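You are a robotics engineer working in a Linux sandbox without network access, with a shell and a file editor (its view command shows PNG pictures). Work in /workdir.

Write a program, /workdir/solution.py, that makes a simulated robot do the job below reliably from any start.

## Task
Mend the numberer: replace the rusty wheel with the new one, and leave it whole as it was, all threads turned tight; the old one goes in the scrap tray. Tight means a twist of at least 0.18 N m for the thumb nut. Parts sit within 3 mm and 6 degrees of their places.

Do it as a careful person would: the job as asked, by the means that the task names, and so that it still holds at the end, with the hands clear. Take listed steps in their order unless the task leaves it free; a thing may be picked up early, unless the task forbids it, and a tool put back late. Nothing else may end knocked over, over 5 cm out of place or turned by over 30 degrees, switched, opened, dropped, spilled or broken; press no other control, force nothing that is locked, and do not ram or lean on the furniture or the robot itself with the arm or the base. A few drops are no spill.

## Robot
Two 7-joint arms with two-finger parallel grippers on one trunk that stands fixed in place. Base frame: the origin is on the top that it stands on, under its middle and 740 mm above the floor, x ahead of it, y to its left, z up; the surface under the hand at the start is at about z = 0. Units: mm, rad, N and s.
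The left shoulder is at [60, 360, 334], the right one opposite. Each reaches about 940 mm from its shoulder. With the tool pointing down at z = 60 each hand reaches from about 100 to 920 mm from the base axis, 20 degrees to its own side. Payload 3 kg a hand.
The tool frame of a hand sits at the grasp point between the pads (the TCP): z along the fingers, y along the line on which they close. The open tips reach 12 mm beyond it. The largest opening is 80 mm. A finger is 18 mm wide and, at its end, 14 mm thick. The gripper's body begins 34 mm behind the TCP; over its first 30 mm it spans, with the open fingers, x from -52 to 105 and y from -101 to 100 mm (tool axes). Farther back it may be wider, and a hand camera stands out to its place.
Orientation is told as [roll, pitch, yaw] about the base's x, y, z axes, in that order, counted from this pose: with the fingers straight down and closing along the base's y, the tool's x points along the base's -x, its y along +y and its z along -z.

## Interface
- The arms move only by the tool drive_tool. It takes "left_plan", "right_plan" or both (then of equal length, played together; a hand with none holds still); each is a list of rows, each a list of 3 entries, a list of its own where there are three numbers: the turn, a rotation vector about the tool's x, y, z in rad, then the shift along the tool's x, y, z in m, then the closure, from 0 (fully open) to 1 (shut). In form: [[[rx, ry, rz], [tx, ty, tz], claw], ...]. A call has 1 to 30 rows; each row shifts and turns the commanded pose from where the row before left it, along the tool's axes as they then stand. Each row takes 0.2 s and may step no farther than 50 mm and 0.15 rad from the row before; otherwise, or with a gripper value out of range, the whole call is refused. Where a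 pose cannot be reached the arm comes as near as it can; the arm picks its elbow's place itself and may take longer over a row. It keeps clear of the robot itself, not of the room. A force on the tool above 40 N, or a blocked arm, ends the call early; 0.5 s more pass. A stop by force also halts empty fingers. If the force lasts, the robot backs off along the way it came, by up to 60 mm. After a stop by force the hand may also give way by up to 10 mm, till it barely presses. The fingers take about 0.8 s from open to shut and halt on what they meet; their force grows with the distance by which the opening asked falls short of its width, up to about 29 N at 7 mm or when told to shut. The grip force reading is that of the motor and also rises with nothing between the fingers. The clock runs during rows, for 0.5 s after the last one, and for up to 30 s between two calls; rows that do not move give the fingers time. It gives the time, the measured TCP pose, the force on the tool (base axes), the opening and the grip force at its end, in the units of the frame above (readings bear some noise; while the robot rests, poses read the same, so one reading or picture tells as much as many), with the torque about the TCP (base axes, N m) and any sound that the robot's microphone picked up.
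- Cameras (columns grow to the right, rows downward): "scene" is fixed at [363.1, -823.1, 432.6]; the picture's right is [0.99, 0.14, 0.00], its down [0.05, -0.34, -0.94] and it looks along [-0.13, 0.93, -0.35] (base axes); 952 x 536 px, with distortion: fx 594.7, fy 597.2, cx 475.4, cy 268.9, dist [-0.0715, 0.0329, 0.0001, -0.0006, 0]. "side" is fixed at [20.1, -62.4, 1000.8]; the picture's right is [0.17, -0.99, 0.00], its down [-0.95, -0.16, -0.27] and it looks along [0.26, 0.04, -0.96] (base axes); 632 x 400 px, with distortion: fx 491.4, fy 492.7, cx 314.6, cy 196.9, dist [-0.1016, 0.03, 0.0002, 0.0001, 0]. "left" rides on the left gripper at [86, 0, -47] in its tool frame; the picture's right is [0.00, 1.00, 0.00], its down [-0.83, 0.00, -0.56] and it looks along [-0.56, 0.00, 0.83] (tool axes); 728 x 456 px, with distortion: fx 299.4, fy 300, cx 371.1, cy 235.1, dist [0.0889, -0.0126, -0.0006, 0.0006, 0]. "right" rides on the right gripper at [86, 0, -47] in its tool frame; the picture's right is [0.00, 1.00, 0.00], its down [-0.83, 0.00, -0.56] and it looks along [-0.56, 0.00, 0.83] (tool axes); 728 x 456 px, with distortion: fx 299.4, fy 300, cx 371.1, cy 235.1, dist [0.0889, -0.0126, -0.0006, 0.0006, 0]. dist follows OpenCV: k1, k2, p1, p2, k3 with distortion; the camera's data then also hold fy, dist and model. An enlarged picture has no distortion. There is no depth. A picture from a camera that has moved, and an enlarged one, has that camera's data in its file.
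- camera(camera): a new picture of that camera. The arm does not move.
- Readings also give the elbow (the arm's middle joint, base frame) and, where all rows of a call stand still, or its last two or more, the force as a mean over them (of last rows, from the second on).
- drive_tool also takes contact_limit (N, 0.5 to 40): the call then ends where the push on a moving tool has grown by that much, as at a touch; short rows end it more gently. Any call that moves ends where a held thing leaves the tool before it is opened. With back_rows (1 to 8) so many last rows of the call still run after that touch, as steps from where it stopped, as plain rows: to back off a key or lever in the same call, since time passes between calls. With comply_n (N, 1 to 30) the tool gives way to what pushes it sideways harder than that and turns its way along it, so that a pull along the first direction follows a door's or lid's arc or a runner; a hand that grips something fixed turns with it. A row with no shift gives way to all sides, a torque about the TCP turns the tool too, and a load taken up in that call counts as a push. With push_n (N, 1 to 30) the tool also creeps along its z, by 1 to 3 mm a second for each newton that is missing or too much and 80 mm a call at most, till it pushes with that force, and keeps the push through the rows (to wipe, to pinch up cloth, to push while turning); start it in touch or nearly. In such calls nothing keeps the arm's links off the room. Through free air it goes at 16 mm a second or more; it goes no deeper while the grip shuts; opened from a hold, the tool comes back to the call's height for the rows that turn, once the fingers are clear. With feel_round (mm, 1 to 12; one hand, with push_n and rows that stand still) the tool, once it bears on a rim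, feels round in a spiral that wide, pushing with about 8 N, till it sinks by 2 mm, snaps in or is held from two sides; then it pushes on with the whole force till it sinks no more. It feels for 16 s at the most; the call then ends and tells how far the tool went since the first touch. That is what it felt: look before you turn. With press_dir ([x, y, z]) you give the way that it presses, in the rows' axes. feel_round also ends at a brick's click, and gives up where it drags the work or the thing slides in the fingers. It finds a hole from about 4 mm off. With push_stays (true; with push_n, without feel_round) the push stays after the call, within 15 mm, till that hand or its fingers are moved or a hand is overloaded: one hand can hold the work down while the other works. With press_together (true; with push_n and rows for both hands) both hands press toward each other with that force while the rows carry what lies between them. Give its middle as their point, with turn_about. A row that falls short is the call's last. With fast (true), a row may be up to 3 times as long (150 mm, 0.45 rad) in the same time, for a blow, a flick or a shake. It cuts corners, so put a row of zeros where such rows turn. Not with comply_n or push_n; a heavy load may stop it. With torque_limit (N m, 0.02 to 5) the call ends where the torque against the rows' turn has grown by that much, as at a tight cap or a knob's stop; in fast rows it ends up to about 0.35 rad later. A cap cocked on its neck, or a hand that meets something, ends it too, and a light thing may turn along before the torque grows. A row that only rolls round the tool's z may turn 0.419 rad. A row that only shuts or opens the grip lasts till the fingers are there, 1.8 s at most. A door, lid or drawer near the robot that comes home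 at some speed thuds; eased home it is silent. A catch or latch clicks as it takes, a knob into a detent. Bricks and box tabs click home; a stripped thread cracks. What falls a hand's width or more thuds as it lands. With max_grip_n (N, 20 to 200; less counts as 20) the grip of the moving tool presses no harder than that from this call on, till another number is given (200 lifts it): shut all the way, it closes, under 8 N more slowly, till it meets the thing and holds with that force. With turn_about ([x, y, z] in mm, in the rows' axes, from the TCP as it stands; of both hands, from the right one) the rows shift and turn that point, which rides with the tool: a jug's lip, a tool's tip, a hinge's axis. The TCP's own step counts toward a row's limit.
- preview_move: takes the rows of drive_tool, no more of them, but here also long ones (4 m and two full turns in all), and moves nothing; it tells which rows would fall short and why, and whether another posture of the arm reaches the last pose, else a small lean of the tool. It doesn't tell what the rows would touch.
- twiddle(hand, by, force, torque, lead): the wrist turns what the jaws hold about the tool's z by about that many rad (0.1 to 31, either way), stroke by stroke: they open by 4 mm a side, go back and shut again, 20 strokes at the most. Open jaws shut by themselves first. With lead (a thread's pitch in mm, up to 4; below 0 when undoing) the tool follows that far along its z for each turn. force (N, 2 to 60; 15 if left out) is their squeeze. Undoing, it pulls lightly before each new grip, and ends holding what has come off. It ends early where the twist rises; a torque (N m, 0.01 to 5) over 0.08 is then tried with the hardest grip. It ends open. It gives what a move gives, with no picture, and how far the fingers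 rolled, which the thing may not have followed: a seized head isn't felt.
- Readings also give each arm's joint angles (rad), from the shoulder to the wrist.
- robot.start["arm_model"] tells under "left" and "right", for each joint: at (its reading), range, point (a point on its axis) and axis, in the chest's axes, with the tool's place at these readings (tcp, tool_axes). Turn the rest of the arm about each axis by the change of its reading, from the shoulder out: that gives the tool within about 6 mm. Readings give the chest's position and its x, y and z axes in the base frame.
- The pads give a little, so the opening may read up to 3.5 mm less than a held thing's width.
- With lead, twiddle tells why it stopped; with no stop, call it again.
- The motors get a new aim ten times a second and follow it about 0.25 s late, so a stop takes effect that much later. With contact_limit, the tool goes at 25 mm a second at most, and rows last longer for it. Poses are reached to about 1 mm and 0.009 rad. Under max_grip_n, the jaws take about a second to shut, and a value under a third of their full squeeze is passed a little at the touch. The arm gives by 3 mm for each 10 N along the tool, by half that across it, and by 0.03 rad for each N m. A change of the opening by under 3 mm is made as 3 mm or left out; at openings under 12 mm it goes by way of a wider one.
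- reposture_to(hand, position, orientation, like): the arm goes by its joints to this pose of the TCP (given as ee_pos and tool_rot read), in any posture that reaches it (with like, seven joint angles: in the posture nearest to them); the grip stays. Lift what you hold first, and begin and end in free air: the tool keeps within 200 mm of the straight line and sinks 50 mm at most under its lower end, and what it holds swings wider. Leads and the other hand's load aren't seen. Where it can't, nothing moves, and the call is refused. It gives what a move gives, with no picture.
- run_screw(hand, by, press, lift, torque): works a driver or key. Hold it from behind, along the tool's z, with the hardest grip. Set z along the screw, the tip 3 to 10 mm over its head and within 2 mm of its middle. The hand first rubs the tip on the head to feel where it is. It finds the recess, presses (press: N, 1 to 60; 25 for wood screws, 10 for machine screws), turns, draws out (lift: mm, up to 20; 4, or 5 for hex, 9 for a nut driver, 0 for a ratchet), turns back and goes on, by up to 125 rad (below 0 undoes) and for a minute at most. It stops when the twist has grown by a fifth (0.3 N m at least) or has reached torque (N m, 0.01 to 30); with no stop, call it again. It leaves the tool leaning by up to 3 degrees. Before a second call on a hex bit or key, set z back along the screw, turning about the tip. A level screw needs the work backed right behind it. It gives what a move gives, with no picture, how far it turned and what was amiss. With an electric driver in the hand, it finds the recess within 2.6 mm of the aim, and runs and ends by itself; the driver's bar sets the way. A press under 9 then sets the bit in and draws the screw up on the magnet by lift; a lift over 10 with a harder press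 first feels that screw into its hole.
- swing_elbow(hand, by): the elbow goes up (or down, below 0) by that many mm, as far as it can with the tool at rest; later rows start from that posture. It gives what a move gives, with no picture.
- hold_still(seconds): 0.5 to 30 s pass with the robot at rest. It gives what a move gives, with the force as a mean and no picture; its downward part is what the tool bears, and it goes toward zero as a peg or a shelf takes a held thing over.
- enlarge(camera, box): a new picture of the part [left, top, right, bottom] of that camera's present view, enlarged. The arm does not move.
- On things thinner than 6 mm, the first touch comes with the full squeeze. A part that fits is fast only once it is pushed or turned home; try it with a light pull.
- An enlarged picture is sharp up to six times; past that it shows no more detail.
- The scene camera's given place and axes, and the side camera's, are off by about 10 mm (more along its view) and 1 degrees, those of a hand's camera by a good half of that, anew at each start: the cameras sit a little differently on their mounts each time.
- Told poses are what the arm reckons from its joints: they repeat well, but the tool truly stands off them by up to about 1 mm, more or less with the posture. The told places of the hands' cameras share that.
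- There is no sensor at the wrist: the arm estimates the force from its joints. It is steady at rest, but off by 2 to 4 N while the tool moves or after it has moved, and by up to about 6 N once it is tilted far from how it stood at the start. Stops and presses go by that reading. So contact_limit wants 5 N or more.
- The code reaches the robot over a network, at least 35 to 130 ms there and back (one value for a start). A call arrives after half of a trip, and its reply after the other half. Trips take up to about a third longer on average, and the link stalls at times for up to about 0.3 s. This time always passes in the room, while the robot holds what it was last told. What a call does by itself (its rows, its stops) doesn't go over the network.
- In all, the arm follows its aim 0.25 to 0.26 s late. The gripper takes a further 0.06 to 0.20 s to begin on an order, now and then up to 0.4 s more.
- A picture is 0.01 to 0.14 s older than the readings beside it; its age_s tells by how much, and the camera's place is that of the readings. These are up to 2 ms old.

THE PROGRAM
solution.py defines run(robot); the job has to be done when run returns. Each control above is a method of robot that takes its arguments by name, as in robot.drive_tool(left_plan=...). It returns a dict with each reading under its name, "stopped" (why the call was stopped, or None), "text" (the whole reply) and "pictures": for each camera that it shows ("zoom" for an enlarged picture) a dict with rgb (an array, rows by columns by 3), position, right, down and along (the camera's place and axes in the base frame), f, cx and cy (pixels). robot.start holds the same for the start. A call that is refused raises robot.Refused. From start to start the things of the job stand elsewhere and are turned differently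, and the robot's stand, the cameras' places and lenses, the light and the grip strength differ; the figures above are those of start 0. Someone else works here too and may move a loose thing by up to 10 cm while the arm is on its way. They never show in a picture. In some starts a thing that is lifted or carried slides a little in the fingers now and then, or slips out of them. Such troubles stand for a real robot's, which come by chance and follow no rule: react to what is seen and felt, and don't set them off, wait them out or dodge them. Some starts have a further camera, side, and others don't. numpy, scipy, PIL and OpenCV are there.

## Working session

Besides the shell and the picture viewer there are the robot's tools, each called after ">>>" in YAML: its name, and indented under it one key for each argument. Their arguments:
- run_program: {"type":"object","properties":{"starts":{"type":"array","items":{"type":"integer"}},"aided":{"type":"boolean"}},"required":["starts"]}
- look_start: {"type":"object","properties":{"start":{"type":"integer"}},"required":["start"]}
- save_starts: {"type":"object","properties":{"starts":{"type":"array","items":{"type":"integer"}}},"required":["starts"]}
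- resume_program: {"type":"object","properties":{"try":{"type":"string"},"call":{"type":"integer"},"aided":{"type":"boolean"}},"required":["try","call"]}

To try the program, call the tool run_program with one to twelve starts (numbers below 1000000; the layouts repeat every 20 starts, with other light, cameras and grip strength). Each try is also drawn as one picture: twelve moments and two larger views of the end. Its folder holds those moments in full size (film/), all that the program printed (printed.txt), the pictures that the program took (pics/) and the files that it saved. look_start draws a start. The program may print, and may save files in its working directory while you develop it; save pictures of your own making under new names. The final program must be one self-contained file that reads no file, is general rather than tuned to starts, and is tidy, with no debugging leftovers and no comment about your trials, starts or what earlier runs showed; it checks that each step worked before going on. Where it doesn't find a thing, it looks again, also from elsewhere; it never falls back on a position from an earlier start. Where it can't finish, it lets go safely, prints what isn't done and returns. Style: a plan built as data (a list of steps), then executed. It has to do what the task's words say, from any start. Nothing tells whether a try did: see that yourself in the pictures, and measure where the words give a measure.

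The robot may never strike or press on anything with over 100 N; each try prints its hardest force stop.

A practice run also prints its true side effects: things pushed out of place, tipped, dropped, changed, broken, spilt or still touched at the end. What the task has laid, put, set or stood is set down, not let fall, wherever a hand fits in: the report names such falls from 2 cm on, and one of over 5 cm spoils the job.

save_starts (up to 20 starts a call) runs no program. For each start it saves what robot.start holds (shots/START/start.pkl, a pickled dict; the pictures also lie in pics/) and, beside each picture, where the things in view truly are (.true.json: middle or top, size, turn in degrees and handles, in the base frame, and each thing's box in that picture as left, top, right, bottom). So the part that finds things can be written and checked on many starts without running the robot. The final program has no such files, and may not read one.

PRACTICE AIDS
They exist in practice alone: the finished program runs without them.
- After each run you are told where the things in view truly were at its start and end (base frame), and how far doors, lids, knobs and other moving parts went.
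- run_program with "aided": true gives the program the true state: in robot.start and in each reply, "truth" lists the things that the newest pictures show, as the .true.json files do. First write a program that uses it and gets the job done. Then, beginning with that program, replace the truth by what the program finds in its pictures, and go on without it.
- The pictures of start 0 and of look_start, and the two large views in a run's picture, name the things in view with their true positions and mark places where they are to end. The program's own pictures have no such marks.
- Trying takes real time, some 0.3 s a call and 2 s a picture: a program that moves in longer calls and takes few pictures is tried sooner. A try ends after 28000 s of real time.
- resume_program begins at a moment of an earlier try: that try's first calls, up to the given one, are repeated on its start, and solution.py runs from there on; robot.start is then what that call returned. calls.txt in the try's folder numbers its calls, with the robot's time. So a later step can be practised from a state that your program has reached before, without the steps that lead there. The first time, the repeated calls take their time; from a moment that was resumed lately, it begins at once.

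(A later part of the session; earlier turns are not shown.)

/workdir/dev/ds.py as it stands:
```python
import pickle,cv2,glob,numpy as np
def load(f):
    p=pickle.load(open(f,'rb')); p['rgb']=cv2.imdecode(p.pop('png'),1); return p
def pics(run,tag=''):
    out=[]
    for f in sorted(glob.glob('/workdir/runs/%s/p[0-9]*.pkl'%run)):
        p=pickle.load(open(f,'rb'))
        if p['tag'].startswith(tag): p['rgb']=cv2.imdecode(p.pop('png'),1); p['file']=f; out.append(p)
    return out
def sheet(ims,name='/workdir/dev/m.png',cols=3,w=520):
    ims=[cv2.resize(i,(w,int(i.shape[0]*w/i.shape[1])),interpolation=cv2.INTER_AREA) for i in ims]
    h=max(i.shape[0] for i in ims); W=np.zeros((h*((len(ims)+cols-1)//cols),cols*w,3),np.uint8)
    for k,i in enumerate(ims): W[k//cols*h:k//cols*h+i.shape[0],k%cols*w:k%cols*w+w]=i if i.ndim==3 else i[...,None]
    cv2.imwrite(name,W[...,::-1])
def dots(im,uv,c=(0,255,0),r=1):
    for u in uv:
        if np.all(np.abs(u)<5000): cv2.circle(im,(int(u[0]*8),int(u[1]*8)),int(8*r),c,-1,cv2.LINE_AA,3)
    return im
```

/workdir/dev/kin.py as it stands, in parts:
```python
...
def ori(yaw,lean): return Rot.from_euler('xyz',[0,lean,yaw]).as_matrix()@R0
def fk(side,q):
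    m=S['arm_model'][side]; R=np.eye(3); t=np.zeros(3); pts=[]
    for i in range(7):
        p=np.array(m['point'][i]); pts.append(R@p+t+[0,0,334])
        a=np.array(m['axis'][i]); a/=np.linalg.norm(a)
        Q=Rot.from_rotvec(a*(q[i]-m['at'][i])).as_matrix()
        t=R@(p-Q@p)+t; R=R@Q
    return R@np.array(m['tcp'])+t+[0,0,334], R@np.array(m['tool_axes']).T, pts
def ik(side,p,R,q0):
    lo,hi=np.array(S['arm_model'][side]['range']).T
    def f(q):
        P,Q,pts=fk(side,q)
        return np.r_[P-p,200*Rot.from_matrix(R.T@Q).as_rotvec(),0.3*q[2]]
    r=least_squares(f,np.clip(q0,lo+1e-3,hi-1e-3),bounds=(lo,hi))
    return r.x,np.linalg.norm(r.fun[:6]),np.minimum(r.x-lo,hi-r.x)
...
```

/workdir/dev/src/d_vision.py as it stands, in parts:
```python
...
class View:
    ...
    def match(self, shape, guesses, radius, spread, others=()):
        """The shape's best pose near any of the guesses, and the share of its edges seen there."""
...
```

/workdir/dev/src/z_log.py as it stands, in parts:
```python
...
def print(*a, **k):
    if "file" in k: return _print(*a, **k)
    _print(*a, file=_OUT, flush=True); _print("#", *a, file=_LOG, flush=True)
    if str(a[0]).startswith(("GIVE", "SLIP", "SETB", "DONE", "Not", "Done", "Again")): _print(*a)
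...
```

```bash
cd /workdir/runs; grep -v '^   pic' 025_start3/out.txt | cut -c1-170 | sed -n '/STEP scrap/,$p'; grep -n -B8 -A3 "was blocked (fore" 025_start3/moves.txt | cut -c1-260 | head -40
```

```text
STEP scrap ('wheel 3', 'seated', '') 315.5
STEP locate ('wheel 3', 'seated', '') 315.5
STEP lift_off ('wheel 3', 'seated', '') 315.5
    find_tray [467.83 201.41   0.     0.    -0.     1.54]
   in_hand True [ 0.26 -0.09  0.23  0.05 -0.03 -0.02] 
Again, as a move was stopped: stopped in row 11 (left hand): the arm was blocked (forearm on something outside); the commanded pose is now the measured one.
STEP back_off 337.1
STEP scrap ('wheel 3', 'held', '') 337.1
STEP locate ('wheel 3', 'held', '') 337.1
    find_tray [467.84 200.93   0.     0.    -0.     1.54]
   in_hand True [-0.4   0.26 -0.19  0.07 -0.04 -0.02] 
   fit [464.37 201.7    4.15   0.     0.    -0.55] 0.78 from [467.59 202.54   4.    -0.56]
    find_tray [469.27 199.68   0.     0.    -0.     1.54]
STEP fit ('new wheel', 'loose', 'unread') 366.8
STEP locate ('new wheel', 'loose', 'unread') 366.8
STEP pick ('new wheel', 'loose', 'unread') 366.8
   fit [499.49 -71.46  -0.25   0.     0.     0.14] 0.88 from [500.18 -71.35  -0.     0.14]
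STEP park ('new wheel', 'held', 'unread') 379.2
   digits 2 1 [0.45 0.83]
   in_hand True [  0.88   0.24   0.15  -0.05  -0.16 -35.81] 
   fit [360.16  80.52   0.41  -0.    -0.    -3.14] 0.92 from [360.    80.     0.    -3.14]
STEP pick ('new wheel', 'loose', '') 391.9
   fit [359.99  80.66   0.25  -0.    -0.    -3.15] 0.96 from [360.16  80.52   0.    -3.14]
   in_hand True [-0.1  -0.13 -0.03 -0.39  0.21  0.14] 
STEP slip_on ('new wheel', 'held', '') 407.6
    slip_on True
   fit [385.22 -74.17  54.62   0.    -0.    -3.14] 0.86 from [385.06 -74.57  54.    -3.14]
STEP fit ('wheel 4', 'loose', '') 420.6
STEP locate ('wheel 4', 'loose', '') 420.6
STEP pick ('wheel 4', 'loose', '') 420.6
   fit [260.44  21.43   0.26  -0.     0.    -3.14] 0.96 from [260.56  21.46   0.    -3.14]
   in_hand True [-0.21 -0.24  0.33 -0.27  0.14  0.1 ] 
STEP slip_on ('wheel 4', 'held', '') 433.4
    slip_on True
   fit [385.39 -74.09  66.38   0.    -0.    -3.13] 0.88 from [385.06 -74.57  66.    -3.14]
STEP fit ('wheel 5', 'loose', '') 444.9
STEP locate ('wheel 5', 'loose', '') 444.9
STEP pick ('wheel 5', 'loose', '') 444.9
   fit [ 420.16 -198.94   -0.18   -0.      0.     -3.14] 0.93 from [ 420.01 -199.22    0.     -3.14]
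   in_hand True [ 0.2   0.2   0.17 -0.35  0.19  0.12] 
STEP slip_on ('wheel 5', 'held', '') 457.8
    slip_on True
   fit [385.5  -74.5   78.53   0.    -0.    -3.13] 0.89 from [385.06 -74.57  78.    -3.14]
STEP fit ('bridge', 'loose', '') 467.6
STEP locate ('bridge', 'loose', '') 467.6
STEP pick ('bridge', 'loose', '') 467.6
   fit [ 279.06 -179.95   -0.46    0.      0.      0.  ] 0.87 from [ 278.95 -179.9     0.      0.  ]
Again, as the bridge has left the fingers.
STEP back_off 482.8
STEP fit ('bridge', 'lost', '') 485.5
STEP locate ('bridge', 'lost', '') 485.5
   fit [422.   -70.4   94.94  -0.04  -0.13   3.02] 0.38 from [385.06 -74.57  91.     0.  ]
   fit [427.31 -70.46 100.21   0.02  -0.01   3.05] 0.24 from [385.06 -74.57 103.     0.  ]
    find_tray [469.26 202.49   0.    -0.     0.     1.53]
   fit [ 297.58 -188.66   -0.12   -0.      0.      2.24] 0.67 from [ 285. -192.    0.    0.]
   fit [ 271.66 -155.72   -0.26    0.      0.     -0.91] 0.85 from [ 271.64 -155.63   -0.12   -0.91]
STEP pick ('bridge', 'loose', '') 493.1
   fit [ 271.6  -155.88   -0.67    0.      0.     -0.9 ] 0.86 from [ 271.66 -155.72   -0.26   -0.91]
   in_hand True [ 0.36 -0.22  0.14  0.   -0.1   0.  ] 
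STEP slip_on ('bridge', 'held', '') 509.9
    slip_on True
   fit [385.07 -73.93  91.51   0.     0.    -0.  ] 0.91 from [385.06 -74.57  91.     0.  ]
STEP fit ('thumb nut', 'loose', '') 518.3
STEP locate ('thumb nut', 'loose', '') 518.3
STEP pick ('thumb nut', 'loose', '') 518.3
   fit [280.64 -79.36   0.13   0.    -0.    -0.  ] 0.68 from [280.16 -79.74   0.     0.  ]
   in_hand True [ 0.03 -0.1  -0.   -0.05 -0.09  0.  ] 
STEP slip_on ('thumb nut', 'held', '') 530.7
    slip_on True
STEP twirl 534.3
    twirl the twist at the wrist rose to the torque asked for
   fit [384.97 -74.48 100.47  -0.     0.     0.01] 0.63 from [385.06 -74.57 100.     0.  ]
STEP tighten ('thumb nut', 'seated', '') 695.2
STEP fit ('thumb nut', 'seated', '') 695.2
STEP locate ('thumb nut', 'seated', '') 695.2
Again, as the thumb nut is not tight yet.
STEP back_off 713.7
STEP tighten ('thumb nut', 'seated', '') 716.0
STEP fit ('thumb nut', 'seated', '') 716.0
STEP locate ('thumb nut', 'seated', '') 716.0
Done: the numberer is mended and the rusty wheel lies in the scrap tray.
157-327.8 raise_elbow [] [383.32 -76.98 153.1    0.     0.66  -2.2 ] err [ 0.68  2.48 -0.5 ] [ 2. -0.  4.] F [0.8, 2.4, 0.4] w 44.3 E [173. 191. 589.] Q [ 0.89  0.42  0.23  2.   -0.72  1.2  -0.65]   [([385.0, -73.0, 143.0], -90.0, 0)]
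158-327.8 raise_elbow [] [383.32 -76.98 153.1    0.     0.66  -2.2 ] err [ 0.68  2.48 -0.5 ] [ 2. -0.  4.] F [0.8, 2.4, 0.4] w 44.3 E [173. 191. 589.] Q [ 0.89  0.42  0.23  2.   -0.72  1.2  -0.65]   [([385.0, -73.0, 143.0], -90.0, 0)]
159-331.2 drive [] [495.34 134.53 190.     0.     0.66  -1.2 ] err [0.36 2.07 0.4 ] [-2. -0. -3.] F [-3.0, 0.7, -1.8] w 44.3 E [209. 258. 606.] Q [ 0.59  0.33  0.02  1.99 -0.36  1.4  -0.42]   [([495.0, 138.0, 180.0], -33.0, 0)]
160-#    pic 21 sight_tray
161-#     find_tray [467.83 201.41   0.     0.    -0.     1.54]
162-#    pic 22 in_hand
163-#    in_hand True [ 0.26 -0.09  0.23  0.05 -0.03 -0.02] 
164-331.2 raise_elbow [] [495.34 134.53 190.     0.     0.66  -1.2 ] err [0.36 2.07 0.4 ] [-2. -0. -3.] F [-3.0, 0.7, -1.8] w 44.3 E [209. 258. 606.] Q [ 0.59  0.33  0.02  1.99 -0.36  1.4  -0.42]   [([495.0, 138.0, 180.0], -33.0, 0)]
165:337.1 drive [] [483.4  162.9  191.3    0.     0.53  -2.31] err [0. 0. 0.] [0. 0. 0.] F [1.6, -0.7, 0.4] w 44.2 E [222. 454. 602.] Q [-0.98  0.57  1.6   2.46 -1.3   1.17 -0.84] stopped in row 11 (left hand): the arm was blocked (forearm on something outside
166:# Again, as a move was stopped: stopped in row 11 (left hand): the arm was blocked (forearm on something outside); the commanded pose is now the measured one.
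167-# STEP back_off 337.1
168-# STEP scrap ('wheel 3', 'held', '') 337.1
169-# STEP locate ('wheel 3', 'held', '') 337.1
```

```bash
cd /workdir/runs; cat > /workdir/dev/el.py <<'E'
import re,sys
for run in sys.argv[2:]:
    last=None
    for l in open('/workdir/runs/%s/moves.txt'%run):
        m=re.match(r'([\d.]+) (\w+) \[.*?\] \[(.*?)\] err.* E \[(.*?)\] Q \[(.*?)\]',l)
        if not m: continue
        E=[float(x) for x in m[4].split()]
        row=(m[1],m[2],' '.join('%.0f'%float(x) if i<3 else x for i,x in enumerate(m[3].split()) if i!=3),'E',m[4],'Q',' '.join(m[5].split()))
        if last and max(abs(a-b) for a,b in zip(E,last[0]))>30 and (E[1]>float(sys.argv[1]) or last[0][1]>float(sys.argv[1])): print(run[4:],*last[1],'\n     ->',*row)
        last=(E,row)
E
python /workdir/dev/el.py 385 025_start{2,3,8,12,19,11}
```

```text
start3 331.2 raise_elbow 495 135 190 0.66 -1.2 E 209. 258. 606. Q 0.59 0.33 0.02 1.99 -0.36 1.4 -0.42 
     -> 337.1 drive 483 163 191 0.53 -2.31 E 222. 454. 602. Q -0.98 0.57 1.6 2.46 -1.3 1.17 -0.84
start3 337.1 drive 483 163 191 0.53 -2.31 E 222. 454. 602. Q -0.98 0.57 1.6 2.46 -1.3 1.17 -0.84 
     -> 338.5 raise_elbow 483 163 191 0.53 -2.31 E 149. 351. 648. Q -1.07 0.12 1.62 2.5 -0.98 0.81 -1.
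start12 38.1 raise_elbow 288 -21 150 0.66 -2.2 E  42. 199. 618. Q -1.06 -0.32 2.28 2.34 -0.37 1. -0.74 
     -> 44.0 drive 250 0 400 0.5 0. E 138. 427. 644. Q -1.32 0.45 2.34 2.22 0.13 1.47 1.09
start12 45.6 raise_elbow 250 0 400 0.5 0. E 122. 417. 650. Q -1.44 0.4 2.44 2.22 0.18 1.48 1.03 
     -> 47.5 drive 400 -70 400 0.4 0. E 119. 240. 632. Q -1.52 -0.21 2.23 1.69 0.42 1.64 0.65
start19 30.0 raise_elbow 236 25 145 0. -3.13 E  85. 322. 657. Q 1.2 -0.12 -0.12 2.8 -0.04 0.46 -2.02 
     -> 32.2 drive 236 25 200 0.3 -3.59 E  53. 389. 659. Q 1.14 -0.35 -0.07 2.9 -0.55 0.39 -2.03
start19 32.2 raise_elbow 236 25 200 0.3 -3.59 E  53. 389. 659. Q 1.14 -0.35 -0.07 2.9 -0.55 0.39 -2.03 
     -> 35.8 drive 236 25 150 0.66 -2.19 E  99. 259. 642. Q 0.91 0.09 0.39 2.5 -0.61 1.1 -0.47
```

```bash
cd /workdir/runs; cat > /workdir/dev/mv.py <<'E'
import re,sys
run,t0,t1=sys.argv[1],float(sys.argv[2]),float(sys.argv[3]); on=False; last=None
for l in open('/workdir/runs/%s/moves.txt'%run):
    m=re.match(r'([\d.]+) (\w+) \[(.*?)\] \[(.*?)\] err \[(.*?)\] \[(.*?)\] F \[(.*?)\] w (\S+) E \[(.*?)\] Q \[(.*?)\](.*)',l)
    if m:
        on=t0<=float(m[1])<=t1
        if m[2]=='raise_elbow' and m[1]==last: continue
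        last=m[1]
        if on: print(m[1],m[2][:5],m[3][1:4],' '.join('%.1f'%float(x) if i<3 else x for i,x in enumerate(m[4].split()) if i!=3),'| e',' '.join(m[5].split()),'F',m[7].replace(',',''),'w',m[8],'E',' '.join(m[9].split()).replace('.',''),'Q',' '.join(m[10].split()),' '.join(m[11].split())[:int(sys.argv[4]) if sys.argv[4:] else 110])
    elif on and 'pic' not in l: print(' '.join(l.split())[:130])
E
python /workdir/dev/mv.py 025_start3 338 367 0;  python /workdir/dev/mv.py 025_start3 476 486;  python /workdir/dev/mv.py 025_start3 690 742 200
```

```text
338.5 raise  483.4 162.9 191.3 0.53 -2.31 | e -0.1 1.5 0.3 F 0.2 0.6 -0.5 w 44.2 E 149 351 648 Q -1.07 0.12 1.62 2.5 -0.98 0.81 -1. 
341.9 drive  493.9 134.3 190.0 0.66 -1.2 | e 0.78 1.09 -0.5 F -2.1 -0.9 -0.3 w 44.2 E 277 346 578 Q -0.26 0.56 0.97 1.95 -0.69 1.59 -0.15 
# find_tray [467.84 200.93 0. 0. -0. 1.54]
# in_hand True [-0.4 0.26 -0.19 0.07 -0.04 -0.02]
345.0 raise  493.9 134.3 190.0 0.66 -1.2 | e 0.68 0.99 -0.3 F -1.7 0.4 -0.2 w 44.2 E 226 279 603 Q 0.31 0.35 0.32 1.98 -0.44 1.44 -0.35 
349.1 drive  465.5 199.8 86.9 0.36 0.4 | e 0.24 1.45 -0.4 F -0.5 -1.3 -1.6 w 44.2 E 222 324 616 Q 0.13 0.28 0.17 2.41 0.27 0.75 0.48 
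349.9 drive  465.5 199.8 62.9 0.36 0.4 | e 0.24 1.95 0.2 F -0.1 0.3 -0.6 w 44.2 E 238 322 605 Q 0.14 0.34 0.17 2.4 0.27 0.7 0.47 
354.4 drive con 465.5 199.8 27.1 0.36 0.4 | e -0.26 1.55 0. F -1.5 1.8 0.7 w 44.2 E 264 317 585 Q 0.14 0.44 0.17 2.38 0.28 0.62 0.46 
355.5 drive  465.5 199.8 27.1 0.36 0.4 | e -0.26 1.55 0. F -1.7 1.4 0.5 w 54.2 E 264 317 585 Q 0.14 0.44 0.17 2.38 0.28 0.62 0.46 
356.6 drive  465.5 199.8 62.1 0.36 0.4 | e 0.24 1.45 -0.6 F 0.1 1.4 0.4 w 54.2 E 239 321 604 Q 0.14 0.34 0.17 2.4 0.27 0.69 0.47 
# fit [464.37 201.7 4.15 0. 0. -0.55] 0.78 from [467.59 202.54 4. -0.56]
362.0 drive  493.9 133.8 190.0 0.6 -1.2 | e 0.17 0.47 -0.9 F -1.5 -0.9 0.4 w 54.2 E 218 284 609 Q 0.3 0.32 0.32 2.02 -0.42 1.37 -0.37 
# find_tray [469.27 199.68 0. 0. -0. 1.54]
365.8 drive  350.0 0.0 330.0 0.3 -0.8 | e 0.1 0.2 -0.8 F 1.3 -0.3 0.6 w 54.2 E 91 307 655 Q 0.42 -0.08 0.46 2.11 0.05 1.4 0.05 
366.8 repos  350.0 0.0 330.0 0.3 -0.8 | e 0.2 0.2 0.2 F 0.1 0.2 1.1 w 54.2 E 90 307 655 Q 0.41 -0.08 0.46 2.11 0.05 1.4 0.05 
# STEP fit ('new wheel', 'loose', 'unread') 366.8
# STEP locate ('new wheel', 'loose', 'unread') 366.8
477.6 drive con 300.1 -179.9 13.1 0. 0. | e 0.62 -0.27 0.42 F 0.1 1.6 1.0 w 44.3 E 84 90 516 Q 1.61 0.74 -0.43 1.99 0.58 0.53 0.76 [('hardest press of base, trunk or arm so far', '40 N')]
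479.0 drive  300.1 -179.9 13.1 0. 0. | e 0.22 0.63 0.32 F 1.1 0.2 1.7 w 29.6 E 83 90 516 Q 1.61 0.74 -0.43 1.99 0.59 0.53 0.77 [('hardest press of base, trunk or arm so far', '40 N')]
480.3 drive  300.1 -179.9 53.1 0. 0. | e -0.48 0.63 0.22 F 1.3 -0.3 -1.6 w 29.6 E 78 108 541 Q 1.65 0.65 -0.48 2.03 0.53 0.58 0.81 [('hardest press of base, trunk or arm so far', '40 N')] [([299.0, -180.0, 44.0], -90.0, 0)]
481.4 raise  300.1 -179.9 53.1 0. 0. | e 0.12 0.23 -0.18 F 0.0 0.4 -1.2 w 29.6 E 101 115 547 Q 1.52 0.62 -0.36 2.04 0.39 0.55 0.9 [('hardest press of base, trunk or arm so far', '40 N')] [([299.0, -180.0, 44.0], -90.0, 0)]
482.8 drive  300.4 -179.4 145.6 -0.01 0.01 | e 0. 0. 0. F 0.9 1.5 0.5 w 0.0 E 93 162 592 Q 1.58 0.42 -0.44 2.06 0.26 0.71 0.98 stopped in row 4 (left hand): the held thing left the tool; the commanded pose is now the measured one [('hard
# Again, as the bridge has left the fingers.
# STEP back_off 482.8
484.1 drive  300.4 -179.4 145.6 -0.01 0.01 | e 0. -0.1 0. F 1.0 1.7 0.5 w 44.1 E 93 162 592 Q 1.58 0.42 -0.44 2.06 0.26 0.71 0.98 [('hardest press of base, trunk or arm so far', '40 N')]
485.5 drive  300.4 -179.4 180.0 -0.01 0.01 | e 0. -0.2 0.4 F 1.2 1.1 0.8 w 44.1 E 92 180 605 Q 1.59 0.35 -0.46 2.06 0.21 0.77 1.01 [('hardest press of base, trunk or arm so far', '40 N')]
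# STEP fit ('bridge', 'lost', '') 485.5
# STEP locate ('bridge', 'lost', '') 485.5
690.8 drive  384.9 -74.8 152.9 0.01 -3.17 | e 0. 0.3 0.5 F 0.7 0.8 1.0 w 45.2 E 220 283 608 Q 0.1 0.37 0.82 2.24 -0.45 0.68 -1.92 [('hardest press of base, trunk or arm so far', '40 N')]
695.2 repos  385.3 -74.6 152.9 0. 0. | e -0.46 0.07 0.1 F 1.9 -2.2 0.8 w 45.2 E 125 209 616 Q 1.39 0.28 -0.45 2.24 0.2 0.66 0.79 [('hardest press of base, trunk or arm so far', '40 N')]
# fit [384.97 -74.48 100.47 -0. 0. 0.01] 0.63 from [385.06 -74.57 100. 0. ]
# STEP tighten ('thumb nut', 'seated', '') 695.2
# STEP fit ('thumb nut', 'seated', '') 695.2
# STEP locate ('thumb nut', 'seated', '') 695.2
696.3 drive  385.3 -74.6 152.9 0. 0. | e -0.66 0.17 -0. F 1.9 -2.3 0.8 w 45.2 E 125 209 616 Q 1.39 0.28 -0.45 2.24 0.2 0.66 0.79 [('hardest press of base, trunk or arm so far', '40 N')]
697.3 drive  385.1 -74.6 152.1 0. 0. | e -0.46 0.07 -0.4 F 0.9 -1.4 0.7 w 45.2 E 125 209 616 Q 1.39 0.29 -0.45 2.24 0.2 0.65 0.79 [('hardest press of base, trunk or arm so far', '40 N')]
698.1 drive  385.1 -74.6 130.1 0. 0. | e 0.04 0.17 0. F -0.7 -0.1 1.1 w 45.2 E 129 196 608 Q 1.36 0.34 -0.43 2.24 0.24 0.61 0.77 [('hardest press of base, trunk or arm so far', '40 N')]
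700.0 drive con 385.1 -74.6 117.1 0. 0. | e -0.06 -0.03 -0.2 F 0.3 -0.5 0.3 w 45.2 E 132 188 602 Q 1.35 0.37 -0.41 2.24 0.26 0.58 0.75 [('hardest press of base, trunk or arm so far', '40 N')]
708.4 twidd by' 385.0 -74.7 116.5 0. -2. | e 0. 0. 0. F 0.1 0.4 -0.6 w 44.9 E 183 225 605 Q 0.76 0.34 0.17 2.25 -0.1 0.56 -1. [('hardest press of base, trunk or arm so far', '40 N'), ('fingers rolled', 2.007), ('strokes', 2)]
709.4 drive  385.0 -74.7 116.5 0. -2. | e -0.1 0. 0. F 0.1 0.4 -0.7 w 44.9 E 183 225 605 Q 0.76 0.34 0.17 2.25 -0.1 0.56 -1. [('hardest press of base, trunk or arm so far', '40 N')]
710.6 drive  385.0 -74.7 151.5 0. -2. | e -0.3 0.4 0.2 F 0.8 0.2 0.1 w 44.9 E 167 241 618 Q 0.74 0.26 0.18 2.25 -0.08 0.64 -1.01 [('hardest press of base, trunk or arm so far', '40 N')]
713.7 repos  385.1 -74.6 152.1 0. 0. | e 0.04 0.17 0.2 F -0.1 0.7 1.2 w 44.9 E 127 211 617 Q 1.36 0.28 -0.43 2.24 0.2 0.65 0.79 [('hardest press of base, trunk or arm so far', '40 N')]
# Again, as the thumb nut is not tight yet.
# STEP back_off 713.7
714.9 drive  385.1 -74.6 152.1 0. 0. | e -0.16 0.17 -0.2 F -0.2 1.0 1.0 w 56.9 E 127 210 617 Q 1.36 0.28 -0.43 2.24 0.2 0.65 0.79 [('hardest press of base, trunk or arm so far', '40 N')]
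716.0 drive  385.1 -74.6 180.0 0. 0. | e 0.04 0.17 -0.2 F 1.1 -0.7 -0.3 w 56.9 E 123 228 626 Q 1.37 0.22 -0.44 2.24 0.15 0.71 0.83 [('hardest press of base, trunk or arm so far', '40 N')]
# STEP tighten ('thumb nut', 'seated', '') 716.0
# STEP fit ('thumb nut', 'seated', '') 716.0
# STEP locate ('thumb nut', 'seated', '') 716.0
717.2 drive  385.1 -74.6 180.0 0. 0. | e 0.04 0.17 -0.2 F 1.1 -0.7 -0.3 w 43.9 E 123 227 626 Q 1.37 0.22 -0.44 2.24 0.15 0.71 0.83 [('hardest press of base, trunk or arm so far', '40 N')]
718.0 drive  385.1 -74.6 152.1 0. 0. | e -0.16 0.37 -0.7 F 0.4 0.8 0.9 w 43.9 E 128 211 616 Q 1.35 0.28 -0.42 2.24 0.19 0.65 0.8 [('hardest press of base, trunk or arm so far', '40 N')]
718.9 drive  385.1 -74.6 130.1 0. 0. | e 0.24 0.67 0. F 0.2 -0.1 0.3 w 43.9 E 128 195 608 Q 1.38 0.34 -0.44 2.25 0.25 0.61 0.75 [('hardest press of base, trunk or arm so far', '40 N')]
720.8 drive con 385.1 -74.6 117.1 0. 0. | e -0.36 -0.23 0.1 F 0.9 -1.0 2.1 w 43.9 E 131 187 602 Q 1.36 0.37 -0.42 2.24 0.28 0.58 0.74 [('hardest press of base, trunk or arm so far', '40 N')]
733.7 twidd by' 384.4 -74.7 117.0 0. -0.14 | e 0. 0. 0. F 0.0 0.0 2.0 w 44.3 E 134 190 603 Q 1.33 0.36 -0.38 2.24 0.25 0.58 0.62 the twist at the wrist rose to the torque asked for [('hardest press of base, trunk or arm so far', '40 N'), ('fingers rolled', 0.035), ('strokes', 2)]
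734.6 drive  384.4 -74.7 117.0 0. -0.14 | e 0. 0. 0. F 0.1 0.0 2.0 w 44.3 E 134 190 603 Q 1.33 0.36 -0.38 2.24 0.25 0.58 0.62 [('hardest press of base, trunk or arm so far', '40 N')]
735.8 drive  384.4 -74.7 152.0 0. -0.14 | e 0.4 0.4 0.2 F 2.3 -1.0 0.4 w 44.3 E 128 211 617 Q 1.34 0.28 -0.41 2.24 0.19 0.65 0.66 [('hardest press of base, trunk or arm so far', '40 N')]
736.7 repos  385.1 -74.6 152.1 0. 0. | e -0.16 0.27 -0.2 F 0.9 -0.3 0.7 w 44.3 E 127 210 616 Q 1.36 0.28 -0.43 2.24 0.19 0.65 0.79 [('hardest press of base, trunk or arm so far', '40 N')]
740.0 drive  350.0 0.0 330.0 0.3 -0.8 | e -0.1 0. 0.2 F 0.3 0.1 0.6 w 44.3 E 105 320 655 Q 1.33 -0.08 -0.43 2.12 -0.01 1.4 0.1 [('hardest press of base, trunk or arm so far', '40 N')]
```

```bash
cd /workdir/dev; cat > t16.py <<'E'
from vlib import *
P=pics('025_start3'); ims=[]
for p in P:
    b=[t for t in p['truth'] if 'bridge' in t['name'] and 'centre' in t]
    if b and p['clock']>460 and p['clock']<520: print(p['file'][-8:],p['tag'],p['clock'],b[0]['centre'],b[0]['yaw'],b[0].get('tilt')); ims.append(p['rgb'])
sheet(ims,cols=3,w=500)
E
python t16.py; grep -v '^   pic' ../runs/025_start19/out.txt | cut -c1-150 | sed -n '/STEP scrap/,$p'
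```

```text
p038.pkl sight 467.6 [300.0, -180.0, 5.0] -90.0 0
p039.pkl sight 474.1 [300.0, -180.0, 5.0] -90.0 0
p040.pkl on_spindle 487.7 [285.0, -173.0, 5.0] 38.0 180
p041.pkl locate 493.1 [285.0, -173.0, 5.0] 38.0 180
p042.pkl search 493.1 [285.0, -173.0, 5.0] 38.0 180
p043.pkl sight 500.9 [285.0, -173.0, 5.0] 38.0 180
p044.pkl in_hand 509.9 [405.0, -75.0, 141.0] 90.0 180
p045.pkl sight 518.3 [406.0, -75.0, 96.0] 90.0 180
STEP scrap ('wheel 3', 'seated', '') 327.4
STEP locate ('wheel 3', 'seated', '') 327.4
STEP lift_off ('wheel 3', 'seated', '') 327.4
    find_tray [295.66 357.86   0.    -0.    -0.     2.16]
   in_hand True [ 0.79 -0.23  0.66  0.51 -0.27 -0.18] 
   fit [295.45 359.12   3.96   0.    -0.    -0.74] 0.76 from [296.06 359.25   4.    -0.76]
    find_tray [295.44 357.96   0.    -0.    -0.     2.16]
STEP fit ('new wheel', 'loose', 'unread') 368.2
STEP locate ('new wheel', 'loose', 'unread') 368.2
STEP pick ('new wheel', 'loose', 'unread') 368.2
   fit [214.42 -81.46   0.16  -0.    -0.     0.27] 0.84 from [214.56 -81.84   0.05   0.28]
Again, as the new wheel has left the fingers.
STEP back_off 380.1
STEP fit ('new wheel', 'lost', 'unread') 384.6
STEP locate ('new wheel', 'lost', 'unread') 384.6
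   fit [233.69  26.13  46.09  -0.06  -0.05  -2.67] 0.77 from [235.6   25.02  54.    -3.14]
   fit [232.23  28.29  90.95  -0.06  -0.02  -2.84] 0.23 from [235.6   25.02  90.    -3.14]
    find_tray None
   fit [217.02 -78.4    0.04  -0.     0.     0.3 ] 0.94 from [219. -81.   0.   0.]
STEP pick ('new wheel', 'loose', 'unread') 391.7
   fit [226.51 -72.71   0.03  -0.     0.     0.24] 0.06 from [217.02 -78.4    0.04   0.3 ]
Again, as the new wheel is not where it was.
STEP back_off 400.7
STEP fit ('new wheel', 'lost', 'unread') 408.4
STEP locate ('new wheel', 'lost', 'unread') 408.4
    find_tray [294.42 360.7    0.    -0.    -0.     2.15]
   fit [311.63 -97.87   0.04  -0.    -0.     0.19] 0.92 from [ 312. -102.    0.    0.]
STEP pick ('new wheel', 'loose', 'unread') 412.3
Again, as there is no clear way for the hand.
STEP back_off 415.5
STEP fit ('new wheel', 'loose', 'unread') 419.7
STEP locate ('new wheel', 'loose', 'unread') 419.7
STEP pick ('new wheel', 'loose', 'unread') 419.7
   fit [311.58 -97.39   0.06  -0.    -0.     0.2 ] 0.83 from [311.63 -97.87   0.04   0.19]
STEP park ('new wheel', 'held', 'unread') 433.7
   digits 0 0 [0. 0.]
   in_hand True [ 0.08  0.01  0.49 -0.09  0.24 -0.03] unread
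Not done, as there is no free place on the table: put on the new wheel; put on the wheel 4; put on the wheel 5; put on the bridge; put on the thumb nu
STEP back_off 433.7
STEP park ('new wheel', 'held', 'unread') 439.5
   digits 0 0 [0. 0.]
   in_hand True [-0.28  0.12 -0.01  0.04 -0.11  0.02] unread
STEP back_off 439.5
```

View /workdir/dev/m.png

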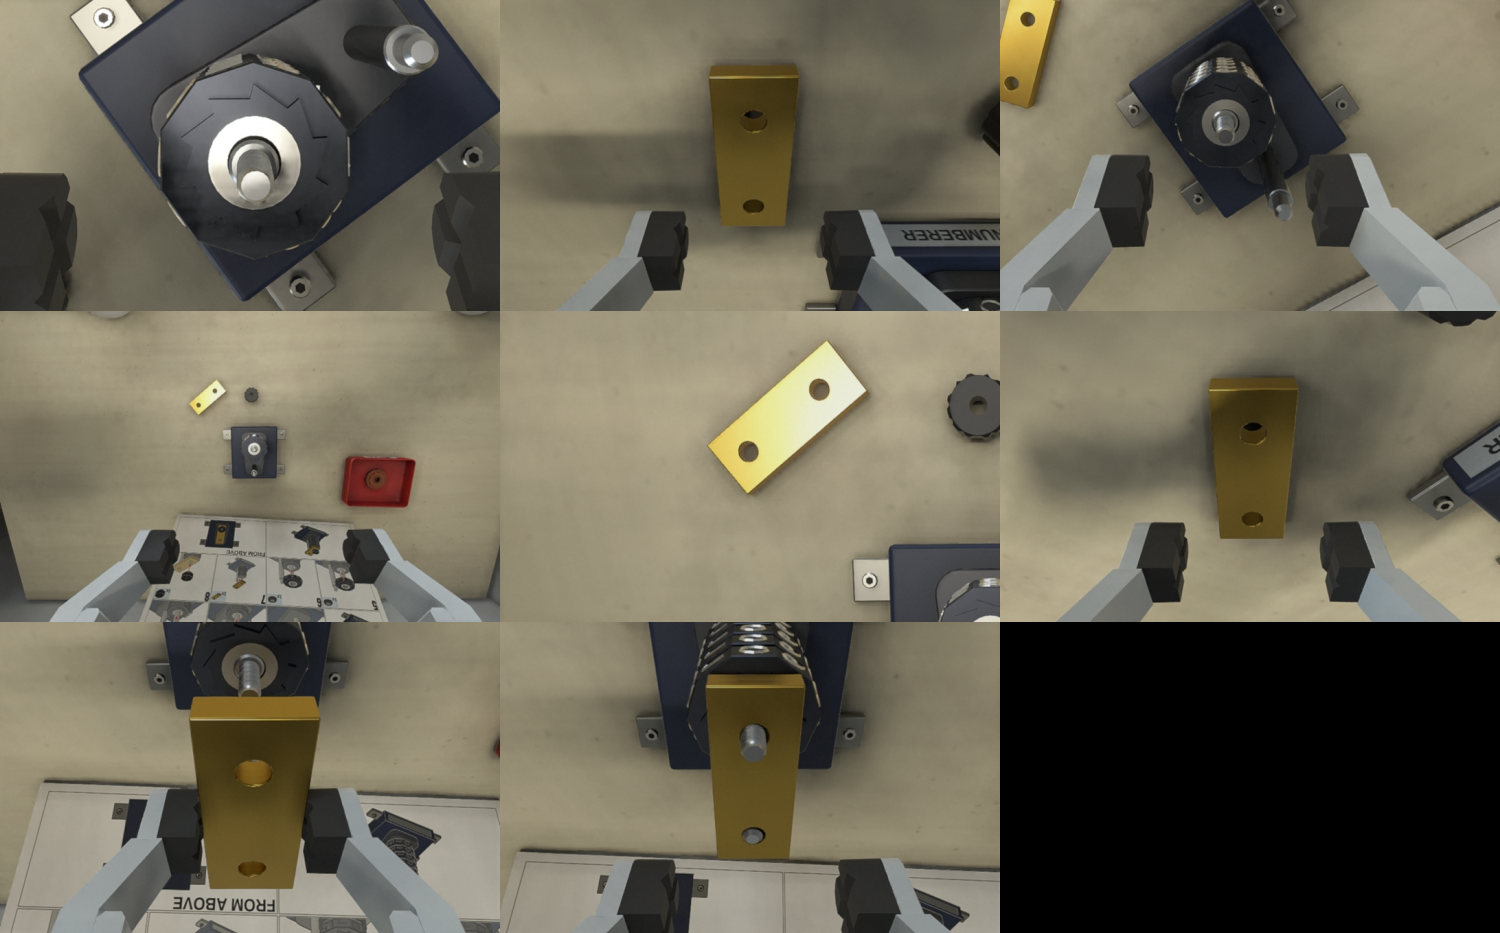

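```bash
cd /workdir/runs; python /workdir/dev/mv.py 025_start8 385 420 0; echo; python /workdir/dev/mv.py 025_start19 408 450 0; tail -2 025_start8/calls.txt; grep -c preview 025_start8/calls.txt 025_start19/calls.txt
```

```text
395.9 drive  297.6 -182.9 180.0 0.4 -1.45 | e -0.15 -0.59 0.3 F -0.7 -2.4 -2.2 w 44.2 E 201 167 557 Q 0.77 0.59 0.5 1.66 -0.35 1.37 -0.05 
# STEP park ('new wheel', 'held', '') 395.9
# in_hand True [-0.29 -0.11 -0.17 -0.07 0.05 -0.02]
# STEP back_off 395.9

408.4 repos  350.0 0.0 330.0 0.3 -0.8 | e 0. 0.2 0.3 F 0.5 -0.8 1.0 w 58.0 E 88 307 655 Q 0.38 -0.08 0.49 2.12 0.06 1.4 0.04 
# STEP fit ('new wheel', 'lost', 'unread') 408.4
# STEP locate ('new wheel', 'lost', 'unread') 408.4
409.6 drive  350.0 0.0 330.0 0.3 -0.8 | e 0. 0.2 0.3 F 0.6 -0.8 0.9 w 80.1 E 88 307 655 Q 0.38 -0.08 0.49 2.12 0.06 1.4 0.04 
412.3 drive  400.0 70.0 400.0 0.4 0. | e 0. 0.4 -0.4 F 0.3 -1.8 1.1 w 80.1 E 82 326 658 Q 0.23 -0.15 0.35 2.02 0.27 1.61 0.53 
# find_tray [294.42 360.7 0. -0. -0. 2.15]
# fit [311.63 -97.87 0.04 -0. -0. 0.19] 0.92 from [ 312. -102. 0. 0.]
415.5 drive  400.0 70.0 400.0 0.4 0. | e 0.2 0.2 -0.1 F 0.3 -1.3 0.7 w 58.0 E 82 326 658 Q 0.23 -0.15 0.35 2.02 0.26 1.61 0.53 
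# Again, as there is no clear way for the hand.
# STEP back_off 415.5
418.9 drive  350.0 0.0 330.0 0.3 -0.8 | e -0.2 0.6 -0.4 F 1.5 -2.3 2.6 w 58.0 E 89 307 655 Q 0.39 -0.08 0.48 2.12 0.06 1.4 0.04 
419.7 repos  350.0 0.0 330.0 0.3 -0.8 | e -0.1 0.8 -0.1 F 2.3 -1.7 2.7 w 58.0 E 89 307 655 Q 0.39 -0.08 0.48 2.12 0.06 1.4 0.04 
# STEP fit ('new wheel', 'loose', 'unread') 419.7
# STEP locate ('new wheel', 'loose', 'unread') 419.7
421.2 drive  350.0 0.0 330.0 0.3 -0.8 | e -0.1 0.8 -0.1 F 2.2 -1.7 2.7 w 58.0 E 89 307 655 Q 0.39 -0.08 0.48 2.12 0.06 1.4 0.04 
426.9 drive  310.1 -98.7 50.7 0.4 -2.63 | e -0.06 -0.46 -0.29 F -0.3 -0.6 4.6 w 58.0 E 212 189 567 Q 0.68 0.54 0.46 2.19 -1.02 0.77 -0.69 
# fit [311.58 -97.39 0.06 -0. -0. 0.2 ] 0.83 from [311.63 -97.87 0.04 0.19]
427.9 drive  310.0 -98.3 35.7 0.4 -2.62 | e -0.5 -1.13 -0.29 F 2.7 -1.1 2.2 w 58.0 E 218 182 558 Q 0.7 0.58 0.44 2.17 -1.05 0.76 -0.65 
430.5 drive con 310.0 -98.3 15.7 0.4 -2.62 | e -0.6 -0.83 0.61 F 0.6 -0.2 2.8 w 58.0 E 224 173 546 Q 0.72 0.63 0.41 2.15 -1.09 0.74 -0.62 
432.2 drive  310.0 -98.3 15.7 0.4 -2.62 | e -0.6 -0.93 0.61 F 0.7 -0.2 3.1 w 44.5 E 224 173 546 Q 0.72 0.63 0.41 2.15 -1.09 0.74 -0.62 
433.7 drive  310.0 -98.3 55.7 0.4 -2.62 | e -0.4 0.07 0.11 F 3.2 -0.2 2.6 w 44.5 E 210 192 570 Q 0.68 0.53 0.46 2.19 -1. 0.77 -0.69 
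# STEP park ('new wheel', 'held', 'unread') 433.7
# digits 0 0 [0. 0.]
# in_hand True [ 0.08 0.01 0.49 -0.09 0.24 -0.03] unread
# Not done, as there is no free place on the table: put on the new wheel; put on the wheel 4; put on the wheel 5; put on the bridg
# STEP back_off 433.7
439.5 drive  310.0 -98.3 180.0 0.4 -2.62 | e -1.2 0.47 -0.3 F 1.6 -1.1 1.9 w 44.5 E 148 246 627 Q 0.58 0.22 0.6 2.25 -0.7 0.89 -0.95 
# STEP park ('new wheel', 'held', 'unread') 439.5
# digits 0 0 [0. 0.]
# in_hand True [-0.28 0.12 -0.01 0.04 -0.11 0.02] unread
# STEP back_off 439.5
490 412.3 s preview_move
491 412.5 s preview_move
025_start8/calls.txt:371
025_start19/calls.txt:77
```

```bash
cd /workdir/runs; grep -n "drive_tool\|swing" 025_start3/calls.txt | awk '$2>325 && $2<340'; grep -v preview 025_start8/calls.txt | tail -8; python /workdir/dev/mv.py 025_start8 360 396 0; cd ../dev; cat > t17.py <<'E'
from vlib import *
import kin
for yaw in np.arange(-3.8,.7,.4):
  for lean in (.36,.66):
    q,err,m=kin.ik('left',np.array([465,200,87.]),kin.ori(yaw,lean),np.array([.4,.3,0,2.3,0,.8,yaw+.6]))
    print('%.1f %.2f'%(yaw,lean),q,round(err,1),m.min().round(2),kin.fk('left',q)[2][3].round())
E
python t17.py
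```

```text
123:123 327.1 s drive_tool
124:124 327.8 s drive_tool
126:126 331.2 s drive_tool
131:131 337.1 s drive_tool
132:132 338.5 s swing_elbow
149 369.4 s enlarge
150 370.4 s drive_tool
151 372.9 s drive_tool
152 374.6 s drive_tool
153 375.9 s drive_tool
154 376.0 s enlarge
322 395.9 s drive_tool
323 396.0 s enlarge
362.9 drive  350.0 0.0 330.0 0.3 -0.8 | e 0.3 0.7 0.8 F -0.5 -1.4 -0.2 w 54.1 E 89 307 655 Q 0.4 -0.08 0.47 2.11 0.05 1.4 0.04 
363.8 repos  350.0 0.0 330.0 0.3 -0.8 | e -0.3 -0. -0.6 F -0.2 -0.6 -0.2 w 54.1 E 90 307 655 Q 0.4 -0.08 0.47 2.12 0.06 1.4 0.04 
# STEP fit ('new wheel', 'loose', 'unread') 363.8
# STEP locate ('new wheel', 'loose', 'unread') 363.8
365.2 drive  350.0 0.0 330.0 0.3 -0.8 | e 0.2 0.2 -0.2 F -0.1 -0.8 -0.2 w 58.1 E 90 307 655 Q 0.4 -0.08 0.47 2.12 0.06 1.4 0.04 
369.3 drive  297.6 -183.3 50.6 0.4 -1.46 | e -0.16 -0.64 0.25 F -1.4 -0.6 1.1 w 58.1 E 227 132 498 Q 0.81 0.81 0.44 1.66 -0.45 1.17 0. 
# fit [ 297.34 -181.14 0.25 -0. -0. 0.12] 0.83 from [ 297.36 -181.47 -0.01 0.11]
370.4 drive  297.6 -182.9 35.6 0.4 -1.45 | e -0.45 -0.59 0.15 F -1.8 -0.2 0.9 w 58.1 E 229 129 490 Q 0.82 0.83 0.43 1.66 -0.46 1.15 0.01 
372.9 drive con 297.6 -182.9 15.7 0.4 -1.45 | e 0.25 -0.39 0.35 F -1.0 -1.8 1.7 w 58.1 E 232 123 479 Q 0.83 0.87 0.41 1.64 -0.47 1.13 0.02 
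374.6 drive  297.6 -182.9 15.7 0.4 -1.45 | e 0.25 -0.59 0.45 F -1.1 -1.4 1.8 w 44.2 E 232 123 479 Q 0.83 0.87 0.41 1.64 -0.47 1.13 0.02 
375.9 drive  297.6 -182.9 55.6 0.4 -1.45 | e 0.05 0.01 0.35 F -0.9 -2.3 -2.3 w 44.2 E 226 134 502 Q 0.81 0.8 0.44 1.67 -0.44 1.18 0. 
# STEP park ('new wheel', 'held', 'unread') 375.9
# digits 1 9 [0.41 0.9 ]
# in_hand True [ 0.17 -0.24 0.02 3.65 13.4 33.53]
# Not done, as there is no free place on the table: put on the new wheel; put on the wheel 4; put on the wheel 5; put on the bridg
# STEP back_off 375.9
395.9 drive  297.6 -182.9 180.0 0.4 -1.45 | e -0.15 -0.59 0.3 F -0.7 -2.4 -2.2 w 44.2 E 201 167 557 Q 0.77 0.59 0.5 1.66 -0.35 1.37 -0.05 
# STEP park ('new wheel', 'held', '') 395.9
# in_hand True [-0.29 -0.11 -0.17 -0.07 0.05 -0.02]
# STEP back_off 395.9
-3.8 0.36 [ 0.14  0.27  0.    2.7  -0.88 -0.23 -2.76] 0.0 0.33 [222. 337. 617.]
-3.8 0.66 [-0.49  0.47  0.71  2.83 -0.08 -0.58 -3.65] 11.9 0.0 [261. 407. 587.]
-3.4 0.36 [ 0.47  0.24 -0.    2.78  0.32 -0.24 -3.25] 0.0 0.26 [199. 289. 621.]
-3.4 0.66 [ 0.9   0.37 -0.46  2.83 -0.   -0.58 -2.88] 19.6 0.0 [202. 240. 602.]
-3.0 0.36 [ 0.24  0.22 -0.    2.58 -1.53  0.13 -1.26] 0.0 0.46 [205. 325. 624.]
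-3.0 0.66 [ 0.37  0.2  -0.    2.58 -2.2   0.38 -0.49] 0.0 0.46 [194. 308. 627.]
-2.6 0.36 [ 0.32  0.2  -0.    2.6  -1.21  0.29 -1.12] 0.0 0.44 [196. 315. 628.]
-2.6 0.66 [ 0.45  0.2  -0.    2.58 -1.65  0.54 -0.6 ] 0.0 0.45 [190. 297. 627.]
-2.2 0.36 [ 0.39  0.2  -0.    2.57 -0.92  0.45 -0.95] 0.0 0.47 [193. 305. 627.]
-2.2 0.66 [ 0.52  0.24 -0.    2.52 -1.21  0.71 -0.6 ] 0.0 0.51 [195. 282. 621.]
-1.8 0.36 [ 0.44  0.22 -0.    2.51 -0.67  0.59 -0.77] 0.0 0.52 [197. 296. 624.]
-1.8 0.66 [ 0.56  0.3  -0.    2.41 -0.85  0.88 -0.54] 0.0 0.63 [206. 269. 612.]
-1.4 0.36 [ 0.44  0.25 -0.    2.45 -0.46  0.71 -0.57] 0.0 0.59 [204. 291. 619.]
-1.4 0.66 [ 0.54  0.37 -0.    2.29 -0.57  1.04 -0.43] 0.0 0.75 [223. 262. 600.]
-1.0 0.36 [ 0.43  0.28 -0.    2.39 -0.27  0.8  -0.35] 0.0 0.65 [212. 290. 615.]
-1.0 0.66 [ 0.49  0.42 -0.    2.18 -0.33  1.16 -0.28] 0.0 0.86 [240. 263. 589.]
-0.6 0.36 [ 0.4   0.3  -0.    2.36 -0.1   0.84 -0.13] 0.0 0.68 [218. 294. 612.]
-0.6 0.66 [ 0.42  0.45 -0.    2.11 -0.12  1.23 -0.1 ] 0.0 0.92 [254. 273. 582.]
-0.2 0.36 [0.36 0.3  0.   2.35 0.07 0.85 0.1 ] 0.0 0.68 [221. 299. 612.]
-0.2 0.66 [0.34 0.45 0.   2.11 0.09 1.23 0.08] 0.0 0.93 [261. 289. 582.]
0.2 0.36 [0.33 0.28 0.   2.38 0.25 0.8  0.32] 0.0 0.65 [219. 306. 614.]
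0.2 0.66 [0.27 0.43 0.   2.17 0.31 1.17 0.26] 0.0 0.87 [258. 305. 588.]
0.6 0.36 [0.31 0.26 0.   2.44 0.43 0.72 0.54] 0.0 0.6 [213. 311. 618.]
0.6 0.66 [0.21 0.37 0.   2.27 0.54 1.05 0.41] 0.0 0.77 [248. 319. 598.]
```

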